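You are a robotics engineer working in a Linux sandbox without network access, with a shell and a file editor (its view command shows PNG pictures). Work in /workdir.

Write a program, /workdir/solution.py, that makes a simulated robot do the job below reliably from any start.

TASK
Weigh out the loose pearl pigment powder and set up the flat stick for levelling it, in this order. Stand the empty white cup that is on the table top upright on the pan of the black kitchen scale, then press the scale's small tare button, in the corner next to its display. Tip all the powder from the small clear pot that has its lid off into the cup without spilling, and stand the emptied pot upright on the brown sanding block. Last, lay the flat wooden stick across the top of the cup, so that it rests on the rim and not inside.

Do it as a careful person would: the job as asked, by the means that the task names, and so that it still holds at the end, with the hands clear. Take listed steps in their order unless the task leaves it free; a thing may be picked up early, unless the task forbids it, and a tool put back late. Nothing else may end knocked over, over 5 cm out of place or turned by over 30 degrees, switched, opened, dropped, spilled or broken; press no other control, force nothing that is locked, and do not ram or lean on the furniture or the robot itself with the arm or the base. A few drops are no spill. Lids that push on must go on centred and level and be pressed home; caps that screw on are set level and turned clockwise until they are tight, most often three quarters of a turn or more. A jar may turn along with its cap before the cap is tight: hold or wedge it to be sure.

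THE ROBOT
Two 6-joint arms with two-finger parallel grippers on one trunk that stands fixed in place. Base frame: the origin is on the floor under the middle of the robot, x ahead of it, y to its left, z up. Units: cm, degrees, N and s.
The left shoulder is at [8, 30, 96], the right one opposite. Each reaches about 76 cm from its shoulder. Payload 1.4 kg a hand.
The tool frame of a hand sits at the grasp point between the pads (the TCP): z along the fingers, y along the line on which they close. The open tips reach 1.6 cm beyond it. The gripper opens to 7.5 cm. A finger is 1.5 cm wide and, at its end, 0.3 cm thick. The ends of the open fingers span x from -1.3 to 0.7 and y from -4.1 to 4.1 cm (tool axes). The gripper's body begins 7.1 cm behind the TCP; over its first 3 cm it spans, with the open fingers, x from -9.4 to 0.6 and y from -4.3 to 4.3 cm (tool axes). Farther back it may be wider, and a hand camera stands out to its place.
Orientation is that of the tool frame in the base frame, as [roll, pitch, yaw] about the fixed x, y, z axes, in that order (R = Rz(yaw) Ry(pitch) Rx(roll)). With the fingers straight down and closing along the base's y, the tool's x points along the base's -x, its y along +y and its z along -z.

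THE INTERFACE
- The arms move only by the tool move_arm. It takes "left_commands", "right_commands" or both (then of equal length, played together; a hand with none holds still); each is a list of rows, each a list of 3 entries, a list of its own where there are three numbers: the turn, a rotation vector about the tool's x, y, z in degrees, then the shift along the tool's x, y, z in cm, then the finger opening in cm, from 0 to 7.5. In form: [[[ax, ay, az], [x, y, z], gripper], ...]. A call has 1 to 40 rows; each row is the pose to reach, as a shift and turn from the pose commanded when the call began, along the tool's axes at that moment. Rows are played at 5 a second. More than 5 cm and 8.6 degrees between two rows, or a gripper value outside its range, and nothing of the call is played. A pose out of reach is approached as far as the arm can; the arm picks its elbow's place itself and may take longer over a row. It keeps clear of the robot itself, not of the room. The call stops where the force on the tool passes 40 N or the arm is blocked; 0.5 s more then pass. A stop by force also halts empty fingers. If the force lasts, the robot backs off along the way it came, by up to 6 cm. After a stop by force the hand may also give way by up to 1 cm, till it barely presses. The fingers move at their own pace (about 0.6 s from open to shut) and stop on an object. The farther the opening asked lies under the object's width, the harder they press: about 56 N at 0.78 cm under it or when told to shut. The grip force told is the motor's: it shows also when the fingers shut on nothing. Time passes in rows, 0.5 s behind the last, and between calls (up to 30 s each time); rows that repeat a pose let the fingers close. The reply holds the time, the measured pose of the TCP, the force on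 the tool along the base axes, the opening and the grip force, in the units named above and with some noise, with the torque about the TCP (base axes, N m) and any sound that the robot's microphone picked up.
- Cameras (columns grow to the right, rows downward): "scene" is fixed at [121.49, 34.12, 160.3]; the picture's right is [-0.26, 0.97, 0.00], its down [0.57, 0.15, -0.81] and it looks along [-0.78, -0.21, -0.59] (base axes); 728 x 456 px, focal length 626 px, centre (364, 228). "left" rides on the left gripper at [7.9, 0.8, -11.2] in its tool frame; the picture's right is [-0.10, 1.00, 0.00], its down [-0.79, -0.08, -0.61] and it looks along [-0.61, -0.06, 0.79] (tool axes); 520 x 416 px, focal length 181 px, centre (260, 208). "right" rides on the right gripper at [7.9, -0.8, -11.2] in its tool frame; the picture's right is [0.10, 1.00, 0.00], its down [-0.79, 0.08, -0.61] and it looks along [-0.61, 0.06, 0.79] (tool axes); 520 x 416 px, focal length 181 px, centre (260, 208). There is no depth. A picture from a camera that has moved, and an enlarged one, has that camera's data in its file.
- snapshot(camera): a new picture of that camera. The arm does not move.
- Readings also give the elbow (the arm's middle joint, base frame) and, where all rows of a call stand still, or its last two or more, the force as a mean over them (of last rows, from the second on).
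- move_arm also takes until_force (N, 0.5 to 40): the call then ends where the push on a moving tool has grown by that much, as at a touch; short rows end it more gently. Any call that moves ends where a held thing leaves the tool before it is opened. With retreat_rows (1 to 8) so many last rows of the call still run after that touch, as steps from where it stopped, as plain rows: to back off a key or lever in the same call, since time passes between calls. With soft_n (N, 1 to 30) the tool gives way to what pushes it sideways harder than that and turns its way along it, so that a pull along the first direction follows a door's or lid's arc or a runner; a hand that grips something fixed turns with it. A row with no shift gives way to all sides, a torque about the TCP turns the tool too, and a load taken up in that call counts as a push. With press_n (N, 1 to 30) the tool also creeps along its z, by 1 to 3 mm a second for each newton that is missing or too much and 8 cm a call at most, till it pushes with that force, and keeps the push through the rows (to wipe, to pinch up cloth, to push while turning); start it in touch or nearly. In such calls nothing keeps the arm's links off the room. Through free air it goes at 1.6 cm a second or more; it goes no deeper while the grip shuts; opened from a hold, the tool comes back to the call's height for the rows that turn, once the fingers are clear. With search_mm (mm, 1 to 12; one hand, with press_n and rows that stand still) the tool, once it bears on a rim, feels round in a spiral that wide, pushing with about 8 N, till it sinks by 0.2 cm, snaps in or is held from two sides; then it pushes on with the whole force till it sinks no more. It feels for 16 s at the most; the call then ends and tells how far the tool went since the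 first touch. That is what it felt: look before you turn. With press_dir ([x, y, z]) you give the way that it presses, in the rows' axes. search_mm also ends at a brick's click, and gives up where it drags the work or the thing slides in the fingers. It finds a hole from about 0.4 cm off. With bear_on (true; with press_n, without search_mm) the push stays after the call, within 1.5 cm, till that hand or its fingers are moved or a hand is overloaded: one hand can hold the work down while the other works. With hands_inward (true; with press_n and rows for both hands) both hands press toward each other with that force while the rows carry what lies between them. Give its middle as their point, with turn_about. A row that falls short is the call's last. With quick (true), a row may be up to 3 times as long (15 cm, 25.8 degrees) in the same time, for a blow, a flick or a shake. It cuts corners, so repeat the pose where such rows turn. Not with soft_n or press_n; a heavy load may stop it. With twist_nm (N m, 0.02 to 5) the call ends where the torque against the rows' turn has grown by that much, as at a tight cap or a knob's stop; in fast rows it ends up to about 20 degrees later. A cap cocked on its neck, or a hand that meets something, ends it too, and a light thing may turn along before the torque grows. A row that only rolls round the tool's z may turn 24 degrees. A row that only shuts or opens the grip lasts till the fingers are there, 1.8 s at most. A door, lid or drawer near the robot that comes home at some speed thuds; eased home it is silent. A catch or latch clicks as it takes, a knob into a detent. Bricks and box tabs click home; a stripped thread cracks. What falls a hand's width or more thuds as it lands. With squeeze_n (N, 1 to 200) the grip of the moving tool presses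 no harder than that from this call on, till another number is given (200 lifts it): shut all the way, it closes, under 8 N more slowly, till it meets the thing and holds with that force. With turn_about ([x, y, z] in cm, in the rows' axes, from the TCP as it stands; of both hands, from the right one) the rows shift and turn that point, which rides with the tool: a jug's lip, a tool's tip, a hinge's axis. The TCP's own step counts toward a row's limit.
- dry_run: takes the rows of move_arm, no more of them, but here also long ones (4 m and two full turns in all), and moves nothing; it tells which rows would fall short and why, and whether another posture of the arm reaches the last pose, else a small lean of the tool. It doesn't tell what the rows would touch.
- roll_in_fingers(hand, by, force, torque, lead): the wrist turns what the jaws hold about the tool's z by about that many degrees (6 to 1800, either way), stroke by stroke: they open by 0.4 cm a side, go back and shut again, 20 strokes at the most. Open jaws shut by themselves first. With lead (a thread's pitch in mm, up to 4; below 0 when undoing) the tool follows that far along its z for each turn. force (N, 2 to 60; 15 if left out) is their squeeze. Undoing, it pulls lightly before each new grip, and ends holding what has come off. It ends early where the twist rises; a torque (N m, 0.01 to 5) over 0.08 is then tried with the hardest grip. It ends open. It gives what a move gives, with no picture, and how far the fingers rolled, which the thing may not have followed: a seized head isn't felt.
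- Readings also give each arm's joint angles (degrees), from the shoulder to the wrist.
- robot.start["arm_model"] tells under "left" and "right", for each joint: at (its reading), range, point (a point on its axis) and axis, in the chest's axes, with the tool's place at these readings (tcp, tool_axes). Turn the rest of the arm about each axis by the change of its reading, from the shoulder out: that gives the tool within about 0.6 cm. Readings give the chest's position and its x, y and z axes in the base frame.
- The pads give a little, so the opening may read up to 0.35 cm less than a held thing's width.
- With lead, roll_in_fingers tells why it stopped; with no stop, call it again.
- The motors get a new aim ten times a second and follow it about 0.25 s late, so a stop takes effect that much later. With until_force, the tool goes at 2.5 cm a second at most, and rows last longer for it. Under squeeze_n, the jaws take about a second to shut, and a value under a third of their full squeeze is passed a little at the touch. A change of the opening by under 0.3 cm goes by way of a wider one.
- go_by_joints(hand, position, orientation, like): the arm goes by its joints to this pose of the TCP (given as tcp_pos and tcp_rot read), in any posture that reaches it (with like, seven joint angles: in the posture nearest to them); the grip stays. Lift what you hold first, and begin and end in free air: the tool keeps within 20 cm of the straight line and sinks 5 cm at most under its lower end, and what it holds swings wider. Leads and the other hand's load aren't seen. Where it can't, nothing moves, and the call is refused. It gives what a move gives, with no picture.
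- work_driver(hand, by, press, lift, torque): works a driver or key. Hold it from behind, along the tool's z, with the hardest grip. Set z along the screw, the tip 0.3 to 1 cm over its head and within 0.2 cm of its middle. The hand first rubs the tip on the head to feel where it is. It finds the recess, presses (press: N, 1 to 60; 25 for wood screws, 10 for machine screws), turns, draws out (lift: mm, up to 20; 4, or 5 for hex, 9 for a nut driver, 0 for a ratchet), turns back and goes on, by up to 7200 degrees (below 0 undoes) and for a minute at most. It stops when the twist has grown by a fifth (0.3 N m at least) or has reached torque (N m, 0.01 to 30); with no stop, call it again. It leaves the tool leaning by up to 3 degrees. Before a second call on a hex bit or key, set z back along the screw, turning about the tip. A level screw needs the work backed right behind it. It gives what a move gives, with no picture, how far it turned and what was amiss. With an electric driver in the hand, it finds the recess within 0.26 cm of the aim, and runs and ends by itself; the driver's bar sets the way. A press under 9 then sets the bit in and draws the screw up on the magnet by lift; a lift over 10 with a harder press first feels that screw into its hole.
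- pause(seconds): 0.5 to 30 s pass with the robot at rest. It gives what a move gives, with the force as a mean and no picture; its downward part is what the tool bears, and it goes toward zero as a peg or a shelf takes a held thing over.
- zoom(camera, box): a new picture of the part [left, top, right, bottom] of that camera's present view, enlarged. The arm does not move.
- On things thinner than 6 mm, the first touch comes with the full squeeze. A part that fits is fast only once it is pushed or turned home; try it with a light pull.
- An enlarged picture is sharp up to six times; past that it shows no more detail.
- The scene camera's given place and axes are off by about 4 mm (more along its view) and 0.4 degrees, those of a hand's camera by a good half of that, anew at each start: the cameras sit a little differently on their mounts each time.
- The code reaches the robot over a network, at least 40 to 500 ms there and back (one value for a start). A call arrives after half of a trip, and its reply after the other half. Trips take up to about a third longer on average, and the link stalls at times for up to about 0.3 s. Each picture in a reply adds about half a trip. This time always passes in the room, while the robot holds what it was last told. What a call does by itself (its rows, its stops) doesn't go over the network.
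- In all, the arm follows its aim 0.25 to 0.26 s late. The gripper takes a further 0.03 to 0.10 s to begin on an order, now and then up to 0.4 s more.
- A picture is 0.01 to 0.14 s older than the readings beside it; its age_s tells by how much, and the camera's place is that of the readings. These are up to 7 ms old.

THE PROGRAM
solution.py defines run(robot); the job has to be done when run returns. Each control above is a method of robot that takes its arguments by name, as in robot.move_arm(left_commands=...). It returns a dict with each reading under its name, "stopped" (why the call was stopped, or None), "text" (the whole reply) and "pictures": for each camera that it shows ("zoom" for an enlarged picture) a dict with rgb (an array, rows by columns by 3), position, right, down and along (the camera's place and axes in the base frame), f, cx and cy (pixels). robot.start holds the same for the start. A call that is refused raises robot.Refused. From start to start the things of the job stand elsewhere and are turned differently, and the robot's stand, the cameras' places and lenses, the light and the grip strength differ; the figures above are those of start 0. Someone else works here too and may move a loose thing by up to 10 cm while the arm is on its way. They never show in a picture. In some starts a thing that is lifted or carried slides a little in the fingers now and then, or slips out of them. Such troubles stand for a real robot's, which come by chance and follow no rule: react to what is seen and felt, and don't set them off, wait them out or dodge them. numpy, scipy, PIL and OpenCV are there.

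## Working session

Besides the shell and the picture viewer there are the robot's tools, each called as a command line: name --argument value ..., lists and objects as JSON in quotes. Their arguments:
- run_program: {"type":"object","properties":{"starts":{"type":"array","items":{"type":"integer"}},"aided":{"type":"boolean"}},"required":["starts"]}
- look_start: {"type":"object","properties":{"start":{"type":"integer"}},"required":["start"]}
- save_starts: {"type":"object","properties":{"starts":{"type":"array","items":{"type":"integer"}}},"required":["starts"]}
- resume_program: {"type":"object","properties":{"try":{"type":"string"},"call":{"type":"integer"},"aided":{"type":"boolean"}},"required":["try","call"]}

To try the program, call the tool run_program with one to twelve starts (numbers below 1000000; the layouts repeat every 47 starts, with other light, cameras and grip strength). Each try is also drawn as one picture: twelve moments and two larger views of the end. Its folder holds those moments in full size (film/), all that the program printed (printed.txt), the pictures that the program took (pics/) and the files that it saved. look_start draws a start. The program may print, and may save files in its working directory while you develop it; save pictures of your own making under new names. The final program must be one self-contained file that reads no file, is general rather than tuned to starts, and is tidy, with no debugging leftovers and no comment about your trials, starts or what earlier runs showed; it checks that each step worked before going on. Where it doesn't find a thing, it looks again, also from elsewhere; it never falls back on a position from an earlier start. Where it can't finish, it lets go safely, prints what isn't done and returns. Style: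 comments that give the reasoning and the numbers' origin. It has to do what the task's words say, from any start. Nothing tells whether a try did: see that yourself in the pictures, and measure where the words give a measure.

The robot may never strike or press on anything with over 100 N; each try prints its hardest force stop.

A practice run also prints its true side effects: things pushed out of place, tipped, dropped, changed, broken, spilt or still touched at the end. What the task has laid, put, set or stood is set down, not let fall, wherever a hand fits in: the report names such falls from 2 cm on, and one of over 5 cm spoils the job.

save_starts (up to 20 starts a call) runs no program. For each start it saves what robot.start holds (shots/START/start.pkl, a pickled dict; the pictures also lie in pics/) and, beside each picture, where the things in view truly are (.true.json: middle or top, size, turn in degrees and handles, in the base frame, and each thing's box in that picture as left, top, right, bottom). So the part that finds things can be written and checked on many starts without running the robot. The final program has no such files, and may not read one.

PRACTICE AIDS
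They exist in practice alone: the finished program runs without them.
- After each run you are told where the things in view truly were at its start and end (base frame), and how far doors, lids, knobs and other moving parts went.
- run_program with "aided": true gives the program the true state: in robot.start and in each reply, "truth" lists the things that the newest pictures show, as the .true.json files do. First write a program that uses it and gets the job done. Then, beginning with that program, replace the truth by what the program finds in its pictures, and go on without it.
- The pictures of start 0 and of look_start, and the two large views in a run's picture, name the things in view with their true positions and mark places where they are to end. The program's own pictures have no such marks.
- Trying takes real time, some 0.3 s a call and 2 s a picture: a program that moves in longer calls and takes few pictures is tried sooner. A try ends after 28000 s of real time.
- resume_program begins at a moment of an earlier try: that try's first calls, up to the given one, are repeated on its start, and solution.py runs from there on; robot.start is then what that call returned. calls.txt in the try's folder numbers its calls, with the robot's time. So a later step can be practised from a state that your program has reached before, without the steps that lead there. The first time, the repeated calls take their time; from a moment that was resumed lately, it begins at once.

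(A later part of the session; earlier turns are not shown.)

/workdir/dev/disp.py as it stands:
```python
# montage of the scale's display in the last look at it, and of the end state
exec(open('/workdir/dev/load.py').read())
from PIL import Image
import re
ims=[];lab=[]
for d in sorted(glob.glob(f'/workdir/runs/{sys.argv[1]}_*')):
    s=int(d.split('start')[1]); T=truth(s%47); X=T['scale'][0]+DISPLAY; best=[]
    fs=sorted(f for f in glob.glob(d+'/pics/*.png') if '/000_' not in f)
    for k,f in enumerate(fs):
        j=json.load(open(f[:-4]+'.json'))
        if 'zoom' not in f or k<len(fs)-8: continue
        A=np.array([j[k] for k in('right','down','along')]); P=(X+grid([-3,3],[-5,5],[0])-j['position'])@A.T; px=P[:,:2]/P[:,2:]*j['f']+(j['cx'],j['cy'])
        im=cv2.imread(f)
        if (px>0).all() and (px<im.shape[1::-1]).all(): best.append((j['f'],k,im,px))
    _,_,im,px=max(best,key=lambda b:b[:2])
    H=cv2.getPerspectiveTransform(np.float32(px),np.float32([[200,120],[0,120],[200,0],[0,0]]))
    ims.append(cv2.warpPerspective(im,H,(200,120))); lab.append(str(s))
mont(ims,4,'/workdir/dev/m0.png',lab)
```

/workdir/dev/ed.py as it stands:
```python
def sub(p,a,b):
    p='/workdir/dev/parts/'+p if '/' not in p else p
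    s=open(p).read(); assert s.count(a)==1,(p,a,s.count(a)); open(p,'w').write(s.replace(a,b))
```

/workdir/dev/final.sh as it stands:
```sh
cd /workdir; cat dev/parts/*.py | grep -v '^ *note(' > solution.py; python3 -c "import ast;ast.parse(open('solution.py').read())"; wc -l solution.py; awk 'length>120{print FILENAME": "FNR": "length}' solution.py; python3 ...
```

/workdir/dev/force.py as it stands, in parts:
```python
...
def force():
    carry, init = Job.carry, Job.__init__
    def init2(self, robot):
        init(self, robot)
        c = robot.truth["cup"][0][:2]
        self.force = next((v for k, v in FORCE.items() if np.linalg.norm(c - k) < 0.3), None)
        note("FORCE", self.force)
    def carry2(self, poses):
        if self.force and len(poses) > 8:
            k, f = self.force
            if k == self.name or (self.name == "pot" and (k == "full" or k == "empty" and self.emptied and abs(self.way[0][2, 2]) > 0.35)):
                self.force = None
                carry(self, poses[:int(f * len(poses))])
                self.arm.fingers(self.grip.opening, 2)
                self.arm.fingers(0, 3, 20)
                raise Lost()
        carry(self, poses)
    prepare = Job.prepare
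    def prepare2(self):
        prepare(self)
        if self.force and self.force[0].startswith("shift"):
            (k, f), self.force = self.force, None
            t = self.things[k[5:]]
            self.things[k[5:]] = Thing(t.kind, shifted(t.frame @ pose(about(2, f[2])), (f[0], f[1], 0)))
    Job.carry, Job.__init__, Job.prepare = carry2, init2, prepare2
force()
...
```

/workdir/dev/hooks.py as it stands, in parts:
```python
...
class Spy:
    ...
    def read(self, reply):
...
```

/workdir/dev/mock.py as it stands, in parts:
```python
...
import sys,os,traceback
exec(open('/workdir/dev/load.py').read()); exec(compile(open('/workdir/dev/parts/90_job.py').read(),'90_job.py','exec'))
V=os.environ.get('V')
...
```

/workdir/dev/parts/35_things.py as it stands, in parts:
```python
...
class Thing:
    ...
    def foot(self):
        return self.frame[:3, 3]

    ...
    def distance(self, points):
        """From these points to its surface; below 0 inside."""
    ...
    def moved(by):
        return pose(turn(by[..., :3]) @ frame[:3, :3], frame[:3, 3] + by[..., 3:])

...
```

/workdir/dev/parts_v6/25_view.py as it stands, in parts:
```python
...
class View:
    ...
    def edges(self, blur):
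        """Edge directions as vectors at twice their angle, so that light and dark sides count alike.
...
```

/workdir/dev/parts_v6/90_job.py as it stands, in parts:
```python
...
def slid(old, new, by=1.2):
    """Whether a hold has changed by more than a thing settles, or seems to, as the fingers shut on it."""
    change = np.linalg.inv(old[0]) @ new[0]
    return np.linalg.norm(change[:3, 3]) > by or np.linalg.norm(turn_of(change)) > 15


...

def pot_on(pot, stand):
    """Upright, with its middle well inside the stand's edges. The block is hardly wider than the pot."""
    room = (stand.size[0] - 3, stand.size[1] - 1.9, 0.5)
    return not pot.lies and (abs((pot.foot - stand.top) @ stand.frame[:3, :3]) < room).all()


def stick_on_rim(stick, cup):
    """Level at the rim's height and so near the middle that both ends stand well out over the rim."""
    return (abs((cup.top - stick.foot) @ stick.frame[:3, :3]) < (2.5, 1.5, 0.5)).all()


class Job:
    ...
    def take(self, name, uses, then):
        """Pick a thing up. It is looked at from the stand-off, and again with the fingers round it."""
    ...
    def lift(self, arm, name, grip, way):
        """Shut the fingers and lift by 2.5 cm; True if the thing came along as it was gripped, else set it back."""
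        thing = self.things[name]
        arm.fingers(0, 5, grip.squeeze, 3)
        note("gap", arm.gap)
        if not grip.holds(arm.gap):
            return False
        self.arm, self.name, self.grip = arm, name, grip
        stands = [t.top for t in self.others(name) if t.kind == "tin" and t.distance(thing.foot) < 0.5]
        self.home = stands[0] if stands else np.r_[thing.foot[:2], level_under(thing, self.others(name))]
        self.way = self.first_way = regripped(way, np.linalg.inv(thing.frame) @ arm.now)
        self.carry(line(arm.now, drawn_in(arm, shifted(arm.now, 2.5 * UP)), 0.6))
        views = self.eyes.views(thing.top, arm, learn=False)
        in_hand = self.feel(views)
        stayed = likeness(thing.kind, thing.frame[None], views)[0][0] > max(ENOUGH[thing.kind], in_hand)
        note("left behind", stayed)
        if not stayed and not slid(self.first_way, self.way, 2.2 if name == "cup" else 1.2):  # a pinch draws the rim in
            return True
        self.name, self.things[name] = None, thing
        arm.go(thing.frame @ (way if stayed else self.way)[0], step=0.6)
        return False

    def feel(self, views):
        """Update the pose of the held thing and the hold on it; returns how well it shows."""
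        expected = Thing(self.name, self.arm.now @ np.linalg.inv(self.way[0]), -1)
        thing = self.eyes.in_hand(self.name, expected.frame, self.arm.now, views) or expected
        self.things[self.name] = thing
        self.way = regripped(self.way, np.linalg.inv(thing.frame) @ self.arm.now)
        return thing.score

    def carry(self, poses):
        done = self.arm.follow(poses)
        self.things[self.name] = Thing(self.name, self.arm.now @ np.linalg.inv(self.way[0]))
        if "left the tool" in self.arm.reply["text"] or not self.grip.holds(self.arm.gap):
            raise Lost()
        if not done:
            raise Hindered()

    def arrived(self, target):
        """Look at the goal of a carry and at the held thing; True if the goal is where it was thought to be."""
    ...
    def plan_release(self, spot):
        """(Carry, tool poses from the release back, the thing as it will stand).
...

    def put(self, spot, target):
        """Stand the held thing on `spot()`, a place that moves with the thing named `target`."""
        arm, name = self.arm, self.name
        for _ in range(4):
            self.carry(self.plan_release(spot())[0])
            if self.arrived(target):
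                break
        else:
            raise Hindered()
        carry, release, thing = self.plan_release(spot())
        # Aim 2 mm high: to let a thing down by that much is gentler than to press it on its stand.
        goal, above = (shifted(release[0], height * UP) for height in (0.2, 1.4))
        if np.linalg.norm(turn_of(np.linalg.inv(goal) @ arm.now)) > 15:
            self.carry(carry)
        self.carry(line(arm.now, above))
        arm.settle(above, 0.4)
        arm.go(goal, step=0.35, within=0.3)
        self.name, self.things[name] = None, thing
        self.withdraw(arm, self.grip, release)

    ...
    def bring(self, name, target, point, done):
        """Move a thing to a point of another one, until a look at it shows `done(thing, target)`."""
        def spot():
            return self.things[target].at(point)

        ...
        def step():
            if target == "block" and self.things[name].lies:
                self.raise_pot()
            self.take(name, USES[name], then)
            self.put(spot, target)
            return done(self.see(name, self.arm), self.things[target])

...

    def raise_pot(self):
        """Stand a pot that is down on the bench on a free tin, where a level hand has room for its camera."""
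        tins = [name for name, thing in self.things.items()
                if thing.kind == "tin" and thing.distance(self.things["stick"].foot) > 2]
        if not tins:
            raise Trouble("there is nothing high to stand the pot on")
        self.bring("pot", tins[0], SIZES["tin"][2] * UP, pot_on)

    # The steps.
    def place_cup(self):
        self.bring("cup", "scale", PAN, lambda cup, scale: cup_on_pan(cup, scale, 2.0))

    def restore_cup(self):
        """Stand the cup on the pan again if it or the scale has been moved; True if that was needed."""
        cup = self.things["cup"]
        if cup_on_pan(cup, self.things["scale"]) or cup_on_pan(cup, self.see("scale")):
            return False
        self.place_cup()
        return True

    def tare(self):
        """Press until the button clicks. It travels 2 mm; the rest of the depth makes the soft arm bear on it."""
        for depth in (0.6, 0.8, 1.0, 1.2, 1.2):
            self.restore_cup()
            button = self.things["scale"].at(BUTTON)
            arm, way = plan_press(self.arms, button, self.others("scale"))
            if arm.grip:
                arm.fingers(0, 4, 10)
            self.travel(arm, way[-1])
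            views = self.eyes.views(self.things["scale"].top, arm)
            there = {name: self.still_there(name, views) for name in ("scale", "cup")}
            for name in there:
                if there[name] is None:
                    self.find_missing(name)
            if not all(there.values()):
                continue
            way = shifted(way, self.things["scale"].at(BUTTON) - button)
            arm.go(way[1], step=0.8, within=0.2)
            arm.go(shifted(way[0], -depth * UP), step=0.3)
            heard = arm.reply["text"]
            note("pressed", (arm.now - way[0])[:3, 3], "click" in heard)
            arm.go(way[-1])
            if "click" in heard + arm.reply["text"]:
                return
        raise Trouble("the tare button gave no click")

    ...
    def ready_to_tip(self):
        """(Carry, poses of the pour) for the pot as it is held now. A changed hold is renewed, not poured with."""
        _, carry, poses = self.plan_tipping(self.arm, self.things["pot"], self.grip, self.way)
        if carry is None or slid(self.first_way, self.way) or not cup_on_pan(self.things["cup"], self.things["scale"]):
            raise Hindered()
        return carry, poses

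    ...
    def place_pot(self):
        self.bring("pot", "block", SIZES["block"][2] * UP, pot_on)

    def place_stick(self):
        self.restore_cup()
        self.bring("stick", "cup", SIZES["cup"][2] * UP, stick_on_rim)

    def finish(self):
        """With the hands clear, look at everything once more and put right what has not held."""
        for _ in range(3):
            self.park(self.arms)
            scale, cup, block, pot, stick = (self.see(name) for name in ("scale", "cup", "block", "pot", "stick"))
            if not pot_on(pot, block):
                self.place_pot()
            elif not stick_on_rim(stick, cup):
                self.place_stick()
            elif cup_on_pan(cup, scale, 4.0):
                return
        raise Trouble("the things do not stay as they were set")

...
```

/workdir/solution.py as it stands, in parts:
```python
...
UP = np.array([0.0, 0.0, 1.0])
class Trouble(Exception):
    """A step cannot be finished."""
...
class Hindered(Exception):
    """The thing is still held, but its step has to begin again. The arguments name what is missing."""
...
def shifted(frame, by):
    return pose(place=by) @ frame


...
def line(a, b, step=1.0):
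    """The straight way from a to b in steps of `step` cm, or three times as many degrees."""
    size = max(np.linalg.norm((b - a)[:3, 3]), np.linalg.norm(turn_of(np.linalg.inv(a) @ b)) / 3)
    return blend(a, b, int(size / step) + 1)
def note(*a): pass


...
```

```bash
cd /workdir && python3 - <<'E'
import sys; sys.path.insert(0,'dev')
from ed import sub
f='90_job.py'
sub(f,'''        self.feel(views)
        return there
''','''        self.feel(views)
        if target == "cup" and not there and not cup_on_pan(self.things["cup"], self.things["scale"]):
            raise Hindered()  # it has to go back on the pan first
        return there
''')
sub(f,'''        if carry is None or slid(self.first_way, self.way) or not cup_on_pan(self.things["cup"], self.things["scale"]):''',
'''        if carry is None or slid(self.first_way, self.way):''')
sub(f,'''            self.carry(self.plan_release(spot())[0])
            if self.arrived(target):
                break
''','''            self.carry(self.plan_release(spot())[0])
            if self.arrived(target) and self.lowered(spot()[2], target):
                break
''')
sub(f,'''    def put(self, spot, target):''','''    def lowered(self, level, target):
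        """Break a long way down with a second look, at a height that clears the block even if it has been moved."""
        by = self.things[self.name].foot[2] - level - (SIZES["block"][2] + 0.5)
        if by < 4:
            return True
        self.carry(line(self.arm.now, shifted(self.arm.now, -by * UP)))
        return self.arrived(target)

    def put(self, spot, target):''')
sub(f,'''            if target == "block" and self.things[name].lies:
                self.raise_pot()
''','''            if target == "cup":
                self.restore_cup()
            if target == "block" and self.things[name].lies:
                self.onto_tin(name)
''')
sub(f,'''    def raise_pot(self):
        """Stand a pot that is down on the bench on a free tin, where a level hand has room for its camera."""
        tins = [name for name, thing in self.things.items()
                if thing.kind == "tin" and thing.distance(self.things["stick"].foot) > 2]
        if not tins:
            raise Trouble("there is nothing high to stand the pot on")
        self.bring("pot", tins[0], SIZES["tin"][2] * UP, pot_on)
''','''    def onto_tin(self, name):
        """Set the pot or the stick on a free tin, away from the cup. Up there a level hand has room for its camera."""
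        other = self.things["stick" if name == "pot" else "pot"]
        tins = [(tin.distance(self.things["cup"].top), key) for key, tin in self.things.items()
                if tin.kind == "tin" and tin.distance(other.foot) > 2]
        if not tins:
            raise Trouble("there is nothing high to set the %s on" % name)
        self.bring(name, max(tins)[1], SIZES["tin"][2] * UP, rests_on)
''')
sub(f,'''            return False
        self.place_cup()
        return True
''','''            return False
        if cup.distance(self.things["stick"].foot) < 1:
            self.onto_tin("stick")
        self.place_cup()
        return True
''')
sub(f,'''            self.raise_pot()
        self.take("pot", ["pour"]''','''            self.onto_tin("pot")
        self.take("pot", ["pour"]''')
sub(f,'''        self.restore_cup()
        self.bring("stick", "cup"''','''        self.bring("stick", "cup"''')
sub(f,'''            if not pot_on(pot, block):
                self.place_pot()
            elif not stick_on_rim(stick, cup):
                self.place_stick()
            elif cup_on_pan(cup, scale, 4.0):
                return
''','''            if not rests_on(pot, block):
                self.place_pot()
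            elif not (stick_on_rim(stick, cup) and cup_on_pan(cup, scale, 4.0)):
                self.place_stick()
            else:
                return
''')
sub(f,'''def pot_on(pot, stand):
    """Upright, with its middle well inside the stand's edges. The block is hardly wider than the pot."""
    room = (stand.size[0] - 3, stand.size[1] - 1.9, 0.5)
    return not pot.lies and (abs((pot.foot - stand.top) @ stand.frame[:3, :3]) < room).all()''','''def rests_on(thing, stand):
    """Upright, with its middle well inside the stand's edges. The block is hardly wider than the pot."""
    room = (stand.size[0] - 3, stand.size[1] - 1.9, 0.5)
    return not thing.lies and (abs((thing.foot - stand.top) @ stand.frame[:3, :3]) < room).all()''')
sub(f,'''SIZES["block"][2] * UP, pot_on)''','''SIZES["block"][2] * UP, rests_on)''')
s=open('dev/force.py').read()
s=s.replace("""    Job.carry, Job.__init__, Job.prepare =""","""    place_stick = Job.place_stick
    def place_stick2(self):
        global cup_on_pan
        if self.force and self.force[0].startswith("cupoff"):
            (k, f), self.force, old = self.force, None, self.things["cup"]
            self.bring("cup", "scale", np.add(PAN, f), lambda *a: True)
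            note("FORCED CUP OFF")
            if k == "cupoff":
                self.things["cup"] = old
            else:
                keep, cup_on_pan = cup_on_pan, lambda *a: True
                place_stick(self)
                cup_on_pan = keep
                return
        place_stick(self)
    Job.place_stick = place_stick2
    Job.carry, Job.__init__, Job.prepare =""")
open('dev/force.py','w').write(s)
E
grep -n "pot_on\|raise_pot" dev/parts/*.py; sh dev/final.sh; sh dev/build.sh; python3 dev/force.py "32:cupoff:(-4.7,1.8,0)" "9:cupoff:(1,5,0)" "11:cupoff:(4,-4,0)" "22:cupoff:(0,14,-1.8)" "12:cupoff2:(-4,3,0)" "14:cupoff2:(2,-5,0)" "21:cupoff2:(4,3,0)" "31:cupoff:(14,0,-1.8)"; tail -30 solution.py | head -12
```

```text
1802 solution.py
                carry(self, poses[:int(f * len(poses))])
                self.arm.fingers(self.grip.opening, 2)
                self.arm.fingers(0, 3, 20)
                raise Lost()
        carry(self, poses)
    prepare = Job.prepare
    def prepare2(self):
        prepare(self)
        if self.force and self.force[0].startswith("shift"):
            (k, f), self.force = self.force, None
            t = self.things[k[5:]]
            self.things[k[5:]] = Thing(t.kind, shifted(t.frame @ pose(about(2, f[2])), (f[0], f[1], 0)))
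```

run_program --starts '[32,9,11,22,12,14,21,31]' --aided true

```text
start 32: the program ran to its end; ended at 562 s after 247 calls; force stops 0; side effects: none; picture: runs/044_start32/film.png
truly, at the start (base frame, cm): mixing cup middle [71.9, 23.4, 94.7], turned -82.0 degrees; kitchen scale pan top [57.8, 8.4, 91.8], turned -90.0 degrees; kitchen scale tare button middle [47.4, 2.9, 91.9], slid to -0.0 (shut 0.0, open 0.2); pearl pigment pot middle [60.4, -9.3, 104.0], turned 82.0 degrees; sanding block middle [62.3, -24.2, 91.5], turned 93.0 degrees; stir stick middle [53.0, 33.4, 101.9], turned -105.0 degrees; gloss paint tin middle [53.0, 33.4, 95.9], turned -90.0 degrees; lid middle [47.0, -8.6, 90.5], turned -90.0 degrees; kitchen scale middle [56.0, 8.4, 90.9], turned -90.0 degrees; gloss paint tin middle [60.0, -8.6, 95.9], turned -90.0 degrees; glove drawer middle [61.4, -5.5, 76.5], slid to 0.0 (shut 0.0, open 38.0); clamp drawer middle [61.5, 55.2, 76.5], slid to 0.0 (shut 0.0, open 38.0); mixing drawer middle [61.5, -56.8, 76.5], slid to 0.0 (shut 0.0, open 38.0)
truly, at the end (base frame, cm): mixing cup middle [57.8, 8.7, 96.5], turned -93.0 degrees; kitchen scale pan top [57.8, 8.4, 91.8], turned -90.0 degrees; kitchen scale tare button middle [47.4, 2.9, 91.9], slid to -0.0 (shut 0.0, open 0.2); pearl pigment pot middle [62.4, -24.2, 95.2], turned 99.0 degrees; sanding block middle [62.3, -24.2, 91.5], turned 93.0 degrees; stir stick middle [57.4, 8.9, 101.4], turned -105.0 degrees
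truly, parts that move: kitchen scale tare button slides from 0 (shut) to 2 (open) mm: -0 at the start, -0 to 2 on the way, -0 at the end; glove drawer slides from 0 (shut) to 380 (open) mm: 0 at the start, 0 to 0 on the way, 0 at the end; clamp drawer slides from 0 (shut) to 380 (open) mm: 0 at the start, 0 to 0 on the way, 0 at the end; mixing drawer slides from 0 (shut) to 380 (open) mm: 0 at the start, 0 to 0 on the way, 0 at the end
Done: the powder is in the tared cup, the pot is on the block and the stick lies across the rim.

start 9: the program ran to its end; ended at 598 s after 239 calls; force stops 0; side effects: none; picture: runs/044_start9/film.png
truly, at the start (base frame, cm): mixing cup middle [68.4, 7.3, 94.7], turned -54.0 degrees; kitchen scale pan top [47.8, -5.3, 91.8], turned -90.0 degrees; kitchen scale tare button middle [37.4, -10.8, 91.9], slid to -0.0 (shut 0.0, open 0.2); pearl pigment pot middle [49.3, -23.2, 104.0], turned -154.0 degrees; sanding block middle [37.3, -45.3, 91.5], turned 111.0 degrees; stir stick middle [43.0, 19.7, 101.9], turned -105.0 degrees; gloss paint tin middle [43.0, 19.7, 95.9], turned -90.0 degrees; lid middle [37.0, -22.3, 90.5], turned -90.0 degrees; gloss paint tin middle [50.0, -22.3, 95.9], turned -90.0 degrees; mixing drawer middle [51.5, -56.8, 76.5], slid to 0.0 (shut 0.0, open 38.0); kitchen scale middle [46.0, -5.3, 90.9], turned -90.0 degrees; clamp drawer middle [51.5, 55.2, 76.5], slid to 0.0 (shut 0.0, open 38.0)
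truly, at the end (base frame, cm): mixing cup middle [47.9, -5.5, 96.5], turned -51.0 degrees; kitchen scale pan top [47.8, -5.3, 91.8], turned -90.0 degrees; kitchen scale tare button middle [37.4, -10.8, 91.9], slid to -0.0 (shut 0.0, open 0.2); pearl pigment pot middle [37.2, -45.4, 95.2], turned 155.0 degrees; sanding block middle [37.3, -45.3, 91.5], turned 111.0 degrees; stir stick middle [48.0, -5.8, 101.4], turned -105.0 degrees; lid middle [37.0, -22.3, 90.5], turned -90.0 degrees
truly, parts that move: kitchen scale tare button slides from 0 (shut) to 2 (open) mm: -0 at the start, -0 to 2 on the way, -0 at the end; mixing drawer slides from 0 (shut) to 380 (open) mm: 0 at the start, 0 to 0 on the way, 0 at the end; clamp drawer slides from 0 (shut) to 380 (open) mm: 0 at the start, 0 to 0 on the way, 0 at the end; glove drawer slides from 0 (shut) to 380 (open) mm: 0 at the start, 0 to 0 on the way, 0 at the end
Done: the powder is in the tared cup, the pot is on the block and the stick lies across the rim.

start 11: the program ran to its end; ended at 495 s after 228 calls; force stops 0; side effects: none; picture: runs/044_start11/film.png
truly, at the start (base frame, cm): mixing cup middle [61.0, 39.1, 94.7], turned -90.0 degrees; kitchen scale pan top [52.8, 23.1, 91.8], turned -90.0 degrees; kitchen scale tare button middle [42.4, 17.6, 91.9], slid to -0.0 (shut 0.0, open 0.2); pearl pigment pot middle [54.3, 4.7, 104.0], turned 92.0 degrees; sanding block middle [43.6, -8.6, 91.5], turned -105.0 degrees; stir stick middle [48.0, 48.1, 101.9], turned -105.0 degrees; kitchen scale middle [51.0, 23.1, 90.9], turned -90.0 degrees; gloss paint tin middle [48.0, 48.1, 95.9], turned -90.0 degrees; lid middle [42.0, 6.1, 90.5], turned -90.0 degrees; gloss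 paint tin middle [55.0, 6.1, 95.9], turned -90.0 degrees; mixing drawer middle [56.5, -51.8, 76.5], slid to 0.0 (shut 0.0, open 38.0); glove drawer middle [56.4, -0.5, 76.5], slid to 0.0 (shut 0.0, open 38.0); clamp drawer middle [56.5, 60.2, 76.5], slid to 0.0 (shut 0.0, open 38.0)
truly, at the end (base frame, cm): mixing cup middle [52.7, 23.1, 96.5], turned -96.0 degrees; kitchen scale pan top [52.8, 23.1, 91.8], turned -90.0 degrees; kitchen scale tare button middle [42.4, 17.6, 91.9], slid to -0.0 (shut 0.0, open 0.2); pearl pigment pot middle [43.5, -8.6, 95.2], turned 106.0 degrees; sanding block middle [43.6, -8.6, 91.5], turned -105.0 degrees; stir stick middle [52.8, 22.7, 101.4], turned -105.0 degrees; gloss paint tin middle [48.0, 48.1, 95.9], turned -90.0 degrees
truly, parts that move: kitchen scale tare button slides from 0 (shut) to 2 (open) mm: -0 at the start, -0 to 2 on the way, -0 at the end; mixing drawer slides from 0 (shut) to 380 (open) mm: 0 at the start, 0 to 0 on the way, 0 at the end; glove drawer slides from 0 (shut) to 380 (open) mm: 0 at the start, 0 to 0 on the way, 0 at the end; clamp drawer slides from 0 (shut) to 380 (open) mm: 0 at the start, 0 to 0 on the way, 0 at the end; cam clamp lever turns from 0 (shut) to 90 (open) degrees: 0 at the start, 0 to 0 on the way, 0 at the end
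Done: the powder is in the tared cup, the pot is on the block and the stick lies across the rim.

start 22: the program ran to its end; ended at 587 s after 239 calls; force stops 0; side effects: none; picture: runs/044_start22/film.png
truly, at the start (base frame, cm): mixing cup middle [68.4, 11.8, 94.7], turned -69.0 degrees; kitchen scale pan top [57.8, -6.9, 91.8], turned -90.0 degrees; kitchen scale tare button middle [47.4, -12.4, 91.9], slid to -0.0 (shut 0.0, open 0.2); pearl pigment pot middle [61.2, -25.7, 104.0], turned -177.0 degrees; sanding block middle [57.8, -47.4, 91.5], turned 169.0 degrees; stir stick middle [53.0, 18.1, 101.9], turned -105.0 degrees; lid middle [47.0, -23.9, 90.5], turned -90.0 degrees; gloss paint tin middle [53.0, 18.1, 95.9], turned -90.0 degrees; gloss paint tin middle [60.0, -23.9, 95.9], turned -90.0 degrees; kitchen scale middle [56.0, -6.9, 90.9], turned -90.0 degrees; mixing drawer middle [61.5, -51.8, 76.5], slid to 0.0 (shut 0.0, open 38.0); glove drawer middle [61.4, -0.5, 76.5], slid to 0.0 (shut 0.0, open 38.0); clamp drawer middle [61.5, 60.2, 76.5], slid to 0.0 (shut 0.0, open 38.0)
truly, at the end (base frame, cm): mixing cup middle [57.5, -7.1, 96.5], turned -101.0 degrees; kitchen scale pan top [57.8, -6.9, 91.8], turned -90.0 degrees; kitchen scale tare button middle [47.4, -12.4, 91.9], slid to -0.0 (shut 0.0, open 0.2); pearl pigment pot middle [57.9, -47.5, 95.2], turned -142.0 degrees; sanding block middle [57.8, -47.4, 91.5], turned 168.0 degrees; stir stick middle [57.5, -7.4, 101.4], turned -115.0 degrees
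truly, parts that move: kitchen scale tare button slides from 0 (shut) to 2 (open) mm: -0 at the start, -0 to 2 on the way, -0 at the end; mixing drawer slides from 0 (shut) to 380 (open) mm: 0 at the start, 0 to 0 on the way, 0 at the end; glove drawer slides from 0 (shut) to 380 (open) mm: 0 at the start, 0 to 0 on the way, 0 at the end; clamp drawer slides from 0 (shut) to 380 (open) mm: 0 at the start, 0 to 0 on the way, 0 at the end; heat gun fan turns from 0 (shut) to 360 (open) degrees: 0 at the start, 0 to 0 on the way, 0 at the end
Done: the powder is in the tared cup, the pot is on the block and the stick lies across the rim.

start 12: the program ran to its end; ended at 601 s after 261 calls; force stops 0; side effects: none; picture: runs/044_start12/film.png
truly, at the start (base frame, cm): mixing cup middle [61.0, 34.0, 94.7], turned -90.0 degrees; kitchen scale pan top [52.8, 18.0, 91.8], turned -90.0 degrees; kitchen scale tare button middle [42.4, 12.5, 91.9], slid to -0.0 (shut 0.0, open 0.2); pearl pigment pot middle [54.0, 2.1, 104.0], turned 55.0 degrees; sanding block middle [52.5, -15.0, 91.5], turned 118.0 degrees; stir stick middle [48.0, 43.0, 101.9], turned -105.0 degrees; gloss paint tin middle [48.0, 43.0, 95.9], turned -90.0 degrees; kitchen scale middle [51.0, 18.0, 90.9], turned -90.0 degrees; lid middle [42.0, 1.0, 90.5], turned -90.0 degrees; glove drawer middle [56.4, -5.5, 76.5], slid to 0.0 (shut 0.0, open 38.0); clamp drawer middle [56.5, 55.2, 76.5], slid to 0.0 (shut 0.0, open 38.0); gloss paint tin middle [55.0, 1.0, 95.9], turned -90.0 degrees; mixing drawer middle [56.5, -56.8, 76.5], slid to 0.0 (shut 0.0, open 38.0)
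truly, at the end (base frame, cm): mixing cup middle [52.7, 17.9, 96.5], turned -109.0 degrees; kitchen scale pan top [52.8, 18.0, 91.8], turned -90.0 degrees; kitchen scale tare button middle [42.4, 12.5, 91.9], slid to -0.0 (shut 0.0, open 0.2); pearl pigment pot middle [52.5, -15.0, 95.2], turned 81.0 degrees; sanding block middle [52.5, -15.0, 91.5], turned 118.0 degrees; stir stick middle [52.9, 17.5, 101.4], turned -106.0 degrees; gloss paint tin middle [48.0, 43.0, 95.9], turned -90.0 degrees
truly, parts that move: kitchen scale tare button slides from 0 (shut) to 2 (open) mm: -0 at the start, -0 to 2 on the way, -0 at the end; glove drawer slides from 0 (shut) to 380 (open) mm: 0 at the start, 0 to 0 on the way, 0 at the end; clamp drawer slides from 0 (shut) to 380 (open) mm: 0 at the start, 0 to 0 on the way, 0 at the end; mixing drawer slides from 0 (shut) to 380 (open) mm: 0 at the start, 0 to 0 on the way, 0 at the end
Done: the powder is in the tared cup, the pot is on the block and the stick lies across the rim.

start 14: the program ran to its end; ended at 644 s after 268 calls; force stops 0; side effects: none; picture: runs/044_start14/film.png
truly, at the start (base frame, cm): mixing cup middle [68.0, 18.0, 94.7], turned 170.0 degrees; kitchen scale pan top [52.8, 1.1, 91.8], turned -90.0 degrees; kitchen scale tare button middle [42.4, -4.4, 91.9], slid to -0.0 (shut 0.0, open 0.2); pearl pigment pot middle [56.1, -14.5, 104.0], turned 88.0 degrees; sanding block middle [40.7, -25.5, 91.5], turned 14.0 degrees; stir stick middle [48.0, 26.1, 101.9], turned -105.0 degrees; gloss paint tin middle [48.0, 26.1, 95.9], turned -90.0 degrees; lid middle [42.0, -15.9, 90.5], turned -90.0 degrees; clamp drawer middle [56.5, 50.2, 76.5], slid to 0.0 (shut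 0.0, open 38.0); gloss paint tin middle [55.0, -15.9, 95.9], turned -90.0 degrees; mixing drawer middle [56.5, -61.8, 76.5], slid to 0.0 (shut 0.0, open 38.0); glove drawer middle [56.4, -10.5, 76.5], slid to 0.0 (shut 0.0, open 38.0); kitchen scale middle [51.0, 1.1, 90.9], turned -90.0 degrees
truly, at the end (base frame, cm): mixing cup middle [52.6, 1.2, 96.5], turned 178.0 degrees; kitchen scale pan top [52.8, 1.1, 91.8], turned -90.0 degrees; kitchen scale tare button middle [42.4, -4.4, 91.9], slid to -0.0 (shut 0.0, open 0.2); pearl pigment pot middle [40.9, -25.4, 95.2], turned 82.0 degrees; sanding block middle [40.7, -25.5, 91.5], turned 14.0 degrees; stir stick middle [52.2, 1.5, 101.4], turned -135.0 degrees
truly, parts that move: kitchen scale tare button slides from 0 (shut) to 2 (open) mm: -0 at the start, -0 to 1.4 on the way, -0 at the end; clamp drawer slides from 0 (shut) to 380 (open) mm: 0 at the start, 0 to 0 on the way, 0 at the end; mixing drawer slides from 0 (shut) to 380 (open) mm: 0 at the start, 0 to 0 on the way, 0 at the end; glove drawer slides from 0 (shut) to 380 (open) mm: 0 at the start, 0 to 0 on the way, 0 at the end; cam clamp lever turns from 0 (shut) to 90 (open) degrees: 0 at the start, 0 to 0 on the way, 0 at the end
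Done: the powder is in the tared cup, the pot is on the block and the stick lies across the rim.

start 21: the program ran to its end; ended at 719 s after 270 calls; force stops 0; side effects: none; picture: runs/044_start21/film.png
truly, at the start (base frame, cm): mixing cup middle [71.4, 19.4, 94.7], turned -47.0 degrees; kitchen scale pan top [57.8, 3.3, 91.8], turned -90.0 degrees; kitchen scale tare button middle [47.4, -2.2, 91.9], slid to -0.0 (shut 0.0, open 0.2); pearl pigment pot middle [61.7, -12.7, 104.0], turned 103.0 degrees; sanding block middle [51.6, -35.3, 91.5], turned 4.0 degrees; stir stick middle [53.0, 28.3, 101.9], turned -105.0 degrees; lid middle [47.0, -13.7, 90.5], turned -90.0 degrees; gloss paint tin middle [53.0, 28.3, 95.9], turned -90.0 degrees; gloss paint tin middle [60.0, -13.7, 95.9], turned -90.0 degrees; kitchen scale middle [56.0, 3.3, 90.9], turned -90.0 degrees; glove drawer middle [61.4, -5.5, 76.5], slid to 0.0 (shut 0.0, open 38.0); clamp drawer middle [61.5, 55.2, 76.5], slid to 0.0 (shut 0.0, open 38.0); mixing drawer middle [61.5, -56.8, 76.5], slid to 0.0 (shut 0.0, open 38.0)
truly, at the end (base frame, cm): mixing cup middle [57.7, 3.0, 96.5], turned -64.0 degrees; kitchen scale pan top [57.8, 3.3, 91.8], turned -90.0 degrees; kitchen scale tare button middle [47.4, -2.2, 91.9], slid to -0.0 (shut 0.0, open 0.2); pearl pigment pot middle [51.6, -35.2, 95.2], turned 128.0 degrees; sanding block middle [51.6, -35.3, 91.5], turned 4.0 degrees; stir stick middle [57.5, 3.1, 101.4], turned -115.0 degrees
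truly, parts that move: kitchen scale tare button slides from 0 (shut) to 2 (open) mm: -0 at the start, -0 to 1 on the way, -0 at the end; glove drawer slides from 0 (shut) to 380 (open) mm: 0 at the start, 0 to 0 on the way, 0 at the end; clamp drawer slides from 0 (shut) to 380 (open) mm: 0 at the start, 0 to 0 on the way, 0 at the end; mixing drawer slides from 0 (shut) to 380 (open) mm: 0 at the start, 0 to 0 on the way, 0 at the end
Done: the powder is in the tared cup, the pot is on the block and the stick lies across the rim.

start 31: the program ran to its end; ended at 604 s after 243 calls; force stops 0; side effects: none; picture: runs/044_start31/film.png
truly, at the start (base frame, cm): mixing cup middle [65.2, 2.2, 94.7], turned -151.0 degrees; kitchen scale pan top [47.8, -6.4, 91.8], turned -90.0 degrees; kitchen scale tare button middle [37.4, -11.9, 91.9], slid to -0.0 (shut 0.0, open 0.2); pearl pigment pot middle [50.9, -23.6, 104.0], turned 42.0 degrees; sanding block middle [51.0, -40.5, 91.5], turned -49.0 degrees; stir stick middle [43.0, 18.6, 101.9], turned -105.0 degrees; gloss paint tin middle [43.0, 18.6, 95.9], turned -90.0 degrees; lid middle [37.0, -23.4, 90.5], turned -90.0 degrees; clamp drawer middle [51.5, 35.2, 76.5], slid to 0.0 (shut 0.0, open 38.0); gloss paint tin middle [50.0, -23.4, 95.9], turned -90.0 degrees; kitchen scale middle [46.0, -6.4, 90.9], turned -90.0 degrees; glove drawer middle [51.4, -25.5, 76.5], slid to 0.0 (shut 0.0, open 38.0)
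truly, at the end (base frame, cm): mixing cup middle [47.9, -6.3, 96.5], turned -150.0 degrees; kitchen scale pan top [47.8, -6.4, 91.8], turned -90.0 degrees; kitchen scale tare button middle [37.4, -11.9, 91.9], slid to -0.0 (shut 0.0, open 0.2); pearl pigment pot middle [51.1, -40.6, 95.2], turned 12.0 degrees; sanding block middle [51.0, -40.5, 91.5], turned -49.0 degrees; stir stick middle [48.1, -7.0, 101.4], turned -105.0 degrees; lid middle [37.0, -23.4, 90.5], turned -90.0 degrees
truly, parts that move: kitchen scale tare button slides from 0 (shut) to 2 (open) mm: -0 at the start, -0 to 2 on the way, -0 at the end; clamp drawer slides from 0 (shut) to 380 (open) mm: 0 at the start, 0 to 0 on the way, 0 at the end; glove drawer slides from 0 (shut) to 380 (open) mm: 0 at the start, 0 to 0 on the way, 0 at the end; cam clamp lever turns from 0 (shut) to 90 (open) degrees: 0 at the start, 0 to 0 on the way, 0 at the end
Done: the powder is in the tared cup, the pot is on the block and the stick lies across the rim.
```

```bash
cd /workdir && for d in runs/044_*; do echo $d; grep -A1 "^look block\|^in hand pot" $d/log.txt | grep -v "^--" | paste - - | cut -c1-210 | awk '/look block/{p=1} p' | head -4; grep -c "HINDERED" $d/log.txt; done; python3 dev/disp.py 044
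```

```text
runs/044_start11
look block [44.17 -8.66 90.  ] 0.46 outline 0.46 rise 0.21999999999999997	     #36 call 123 t=291 True err [ 0.57 -0.06  0.  ]
in hand pot [ 44.26  -8.87 105.42] [ 0.14 -0.09  0.01] [-0.62 -0.07  0.  ] 0.36	     #37 call 123 t=291 err [ 0.66 -0.17  0.22] expected err [ 0.57 -0.05  0.21]
look block [44.21 -8.68 90.  ] 0.35 outline 0.45 rise 0.0	     #38 call 126 t=296 True err [ 0.61 -0.08  0.  ]
in hand pot [44.32 -8.82 96.07] [ 0.16 -0.01 -0.15] [ 2.7  -0.47  0.  ] 0.39	     #39 call 126 t=296 err [ 0.66 -0.1   0.27] expected err [0.59 0.07 0.42]
1
runs/044_start12
look block [ 52.4  -14.77  90.  ] 0.48 outline 0.48 rise 0.21999999999999997	     #36 call 128 t=328 True err [-0.1   0.23  0.  ]
in hand pot [ 52.53 -14.9  105.29] [-0.08 -0.03 -0.02] [ 0.17 -0.22  0.  ] 0.4	     #37 call 128 t=328 err [-0.06  0.19  0.19] expected err [-0.    0.28  0.21]
look block [ 52.46 -14.72  90.  ] 0.3 outline 0.41 rise 0.0	     #38 call 131 t=333 True err [-0.04  0.28  0.  ]
in hand pot [ 52.25 -15.14  96.88] [-0.03  0.02  0.04] [ 0.36  0.41 -0.  ] 0.4	     #39 call 131 t=333 err [-0.04  0.24  0.28] expected err [-0.03  0.25  0.24]
0
runs/044_start14
look block [ 40.66 -25.2   90.  ] 0.25 outline 0.36 rise 0.21999999999999997	     #36 call 132 t=333 True err [-0.04  0.3   0.  ]
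in hand pot [ 40.62 -24.87 105.38] [-0.12  0.22 -0.17] [ 0.87  0.04 -0.01] 0.36	     #37 call 132 t=333 err [-0.09  0.3   0.18] expected err [0.06 0.15 0.35]
look block [ 40.7  -25.24  90.  ] 0.2 outline 0.35 rise 0.0	     #38 call 135 t=338 True err [-0.    0.26  0.  ]
in hand pot [ 40.3  -24.99  96.75] [-0.07 -0.09  0.15] [-0.29  0.73 -0.01] 0.31	     #39 call 135 t=338 err [-0.06  0.21  0.25] expected err [-0.04  0.29  0.1 ]
0
runs/044_start21
look block [ 51.46 -35.31  90.  ] 0.47 outline 0.47 rise 0.21999999999999997	     #38 call 136 t=383 True err [-0.14 -0.01  0.  ]
in hand pot [ 51.53 -35.23 105.2 ] [-0.02  0.03 -0.03] [-0.11  0.6  -0.01] 0.42	     #39 call 136 t=383 err [0.04 0.15 0.2 ] expected err [0.05 0.12 0.23]
look block [ 51.57 -35.26  90.  ] 0.38 outline 0.46 rise 0.21999999999999997	     #40 call 139 t=389 True err [-0.03  0.04  0.  ]
in hand pot [ 51.37 -35.25  96.74] [ 0.06 -0.05 -0.  ] [-0.02  0.56 -0.  ] 0.46	     #41 call 139 t=389 err [0.21 0.15 0.14] expected err [0.12 0.17 0.15]
0
runs/044_start22
look block [ 57.61 -47.4   90.  ] 0.49 outline 0.49 rise 0.0	     #35 call 128 t=334 True err [-0.19  0.    0.  ]
in hand pot [ 57.57 -47.58 105.3 ] [-0.05  0.03 -0.02] [ 0.59 -0.25  0.  ] 0.4	     #36 call 128 t=334 err [-0.12  0.09  0.1 ] expected err [-0.06  0.09  0.12]
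look block [ 57.64 -47.33  90.  ] 0.42 outline 0.45 rise 0.21999999999999997	     #37 call 131 t=339 True err [-0.16  0.07  0.  ]
in hand pot [ 57.37 -47.44  96.3 ] [0.02 0.07 0.  ] [-0.22  0.11 -0.  ] 0.4	     #38 call 131 t=339 err [-0.2   0.13  0.3 ] expected err [-0.21  0.05  0.3 ]
1
runs/044_start31
look block [ 50.56 -40.21  90.  ] 0.51 outline 0.51 rise 0.21999999999999997	     #36 call 127 t=329 True err [-0.44  0.29  0.  ]
in hand pot [ 50.72 -40.25 105.5 ] [ 0.09  0.   -0.03] [-0.96  0.83 -0.02] 0.4	     #37 call 127 t=329 err [-0.35  0.13  0.3 ] expected err [-0.47  0.16  0.32]
look block [ 50.8 -40.4  90. ] 0.37 outline 0.45 rise 0.21999999999999997	     #38 call 130 t=334 True err [-0.2  0.1  0. ]
in hand pot [ 50.75 -40.4   96.53] [ 0.   -0.06 -0.02] [ 1.14 -0.1   0.02] 0.41	     #39 call 130 t=334 err [-0.33  0.15  0.32] expected err [-0.28  0.24  0.35]
1
runs/044_start32
look block [ 61.66 -24.58  90.  ] 0.43 outline 0.43 rise 0.21999999999999997	     #38 call 138 t=329 True err [-0.64 -0.38  0.  ]
in hand pot [ 61.26 -24.04 104.92] [-0.18  0.11 -0.02] [0.9  1.48 0.01] 0.41	     #39 call 138 t=329 err [-0.64 -0.36  0.22] expected err [-0.5  -0.39  0.24]
look block [ 61.69 -24.58  90.  ] 0.33 outline 0.43 rise 0.0	     #40 call 141 t=333 True err [-0.61 -0.38  0.  ]
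in hand pot [ 61.33 -24.13  96.53] [ 0.06 -0.04 -0.07] [-0.92 -0.55 -0.03] 0.45	     #41 call 141 t=333 err [-0.59 -0.41  0.13] expected err [-0.63 -0.42  0.2 ]
1
runs/044_start9
look block [ 36.9  -45.11  90.  ] 0.38 outline 0.43 rise 0.21999999999999997	     #36 call 130 t=329 True err [-0.4   0.19  0.  ]
in hand pot [ 36.86 -45.   105.29] [-0.02  0.07 -0.11] [-0.75  1.3  -0.01] 0.35	     #37 call 130 t=329 err [-0.29  0.25  0.29] expected err [-0.39  0.23  0.4 ]
look block [ 36.79 -45.12  90.  ] 0.34 outline 0.43 rise 0.21999999999999997	     #38 call 133 t=334 True err [-0.51  0.18  0.  ]
in hand pot [ 36.62 -45.    96.81] [-0.08 -0.03  0.05] [ 0.96 -0.71  0.02] 0.35	     #39 call 133 t=334 err [-0.48  0.26  0.21] expected err [-0.37  0.2   0.15]
1
```

View /workdir/dev/m0.png

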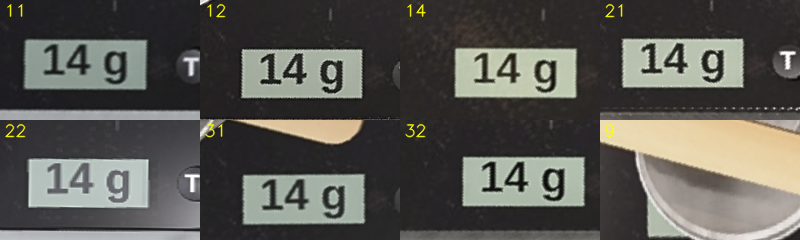

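```bash
cd /workdir && sh dev/final.sh && wc -l solution.py && python3 -c "import ast;ast.parse(open('solution.py').read());print('ok')" && grep -n -i -E "truth|open\(|pickle|trial|start [0-9]|debug|force_hook" solution.py | head; cp solution.py dev/solution_clean_v7.py; cp -r dev/parts dev/parts_v7
```

```text
1802 solution.py
```

```bash
cd /workdir && cat dev/final.sh; wc -l solution.py; python3 -c "import ast;ast.parse(open('solution.py').read());print('ok')"; grep -n -i -E "truth|open\(|pickle|trial|start [0-9]|debug|force_hook" solution.py | head; diff solution.py dev/solution_clean_v6.py | head -150
```

```text
cd /workdir; cat dev/parts/*.py | grep -v '^ *note(' > solution.py; python3 -c "import ast;ast.parse(open('solution.py').read())"; wc -l solution.py; awk 'length>120{print FILENAME": "FNR": "length}' solution.py; python3 -m pyflakes solution.py 2>/dev/null
1802 solution.py
ok
1355c1355
< def rests_on(thing, stand):
---
> def pot_on(pot, stand):
1358c1358
<     return not thing.lies and (abs((thing.foot - stand.top) @ stand.frame[:3, :3]) < room).all()
---
>     return not pot.lies and (abs((pot.foot - stand.top) @ stand.frame[:3, :3]) < room).all()
1548,1549d1547
<         if target == "cup" and not there and not cup_on_pan(self.things["cup"], self.things["scale"]):
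<             raise Hindered()  # it has to go back on the pan first
1572,1579d1569
<     def lowered(self, level, target):
<         """Break a long way down with a second look, at a height that clears the block even if it has been moved."""
<         by = self.things[self.name].foot[2] - level - (SIZES["block"][2] + 0.5)
<         if by < 4:
<             return True
<         self.carry(line(self.arm.now, shifted(self.arm.now, -by * UP)))
<         return self.arrived(target)
< 
1585c1575
<             if self.arrived(target) and self.lowered(spot()[2], target):
---
>             if self.arrived(target):
1643,1644d1632
<             if target == "cup":
<                 self.restore_cup()
1646c1634
<                 self.onto_tin(name)
---
>                 self.raise_pot()
1653,1657c1641,1644
<     def onto_tin(self, name):
<         """Set the pot or the stick on a free tin, away from the cup. Up there a level hand has room for its camera."""
<         other = self.things["stick" if name == "pot" else "pot"]
<         tins = [(tin.distance(self.things["cup"].top), key) for key, tin in self.things.items()
<                 if tin.kind == "tin" and tin.distance(other.foot) > 2]
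---
>     def raise_pot(self):
>         """Stand a pot that is down on the bench on a free tin, where a level hand has room for its camera."""
>         tins = [name for name, thing in self.things.items()
>                 if thing.kind == "tin" and thing.distance(self.things["stick"].foot) > 2]
1659,1660c1646,1647
<             raise Trouble("there is nothing high to set the %s on" % name)
<         self.bring(name, max(tins)[1], SIZES["tin"][2] * UP, rests_on)
---
>             raise Trouble("there is nothing high to stand the pot on")
>         self.bring("pot", tins[0], SIZES["tin"][2] * UP, pot_on)
1672,1673d1658
<         if cup.distance(self.things["stick"].foot) < 1:
<             self.onto_tin("stick")
1714c1699
<         if carry is None or slid(self.first_way, self.way):
---
>         if carry is None or slid(self.first_way, self.way) or not cup_on_pan(self.things["cup"], self.things["scale"]):
1723c1708
<             self.onto_tin("pot")
---
>             self.raise_pot()
1750c1735
<         self.bring("pot", "block", SIZES["block"][2] * UP, rests_on)
---
>         self.bring("pot", "block", SIZES["block"][2] * UP, pot_on)
1752a1738
>         self.restore_cup()
1760c1746
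<             if not rests_on(pot, block):
---
>             if not pot_on(pot, block):
1762c1748
<             elif not (stick_on_rim(stick, cup) and cup_on_pan(cup, scale, 4.0)):
---
>             elif not stick_on_rim(stick, cup):
1764c1750
<             else:
---
>             elif cup_on_pan(cup, scale, 4.0):
```

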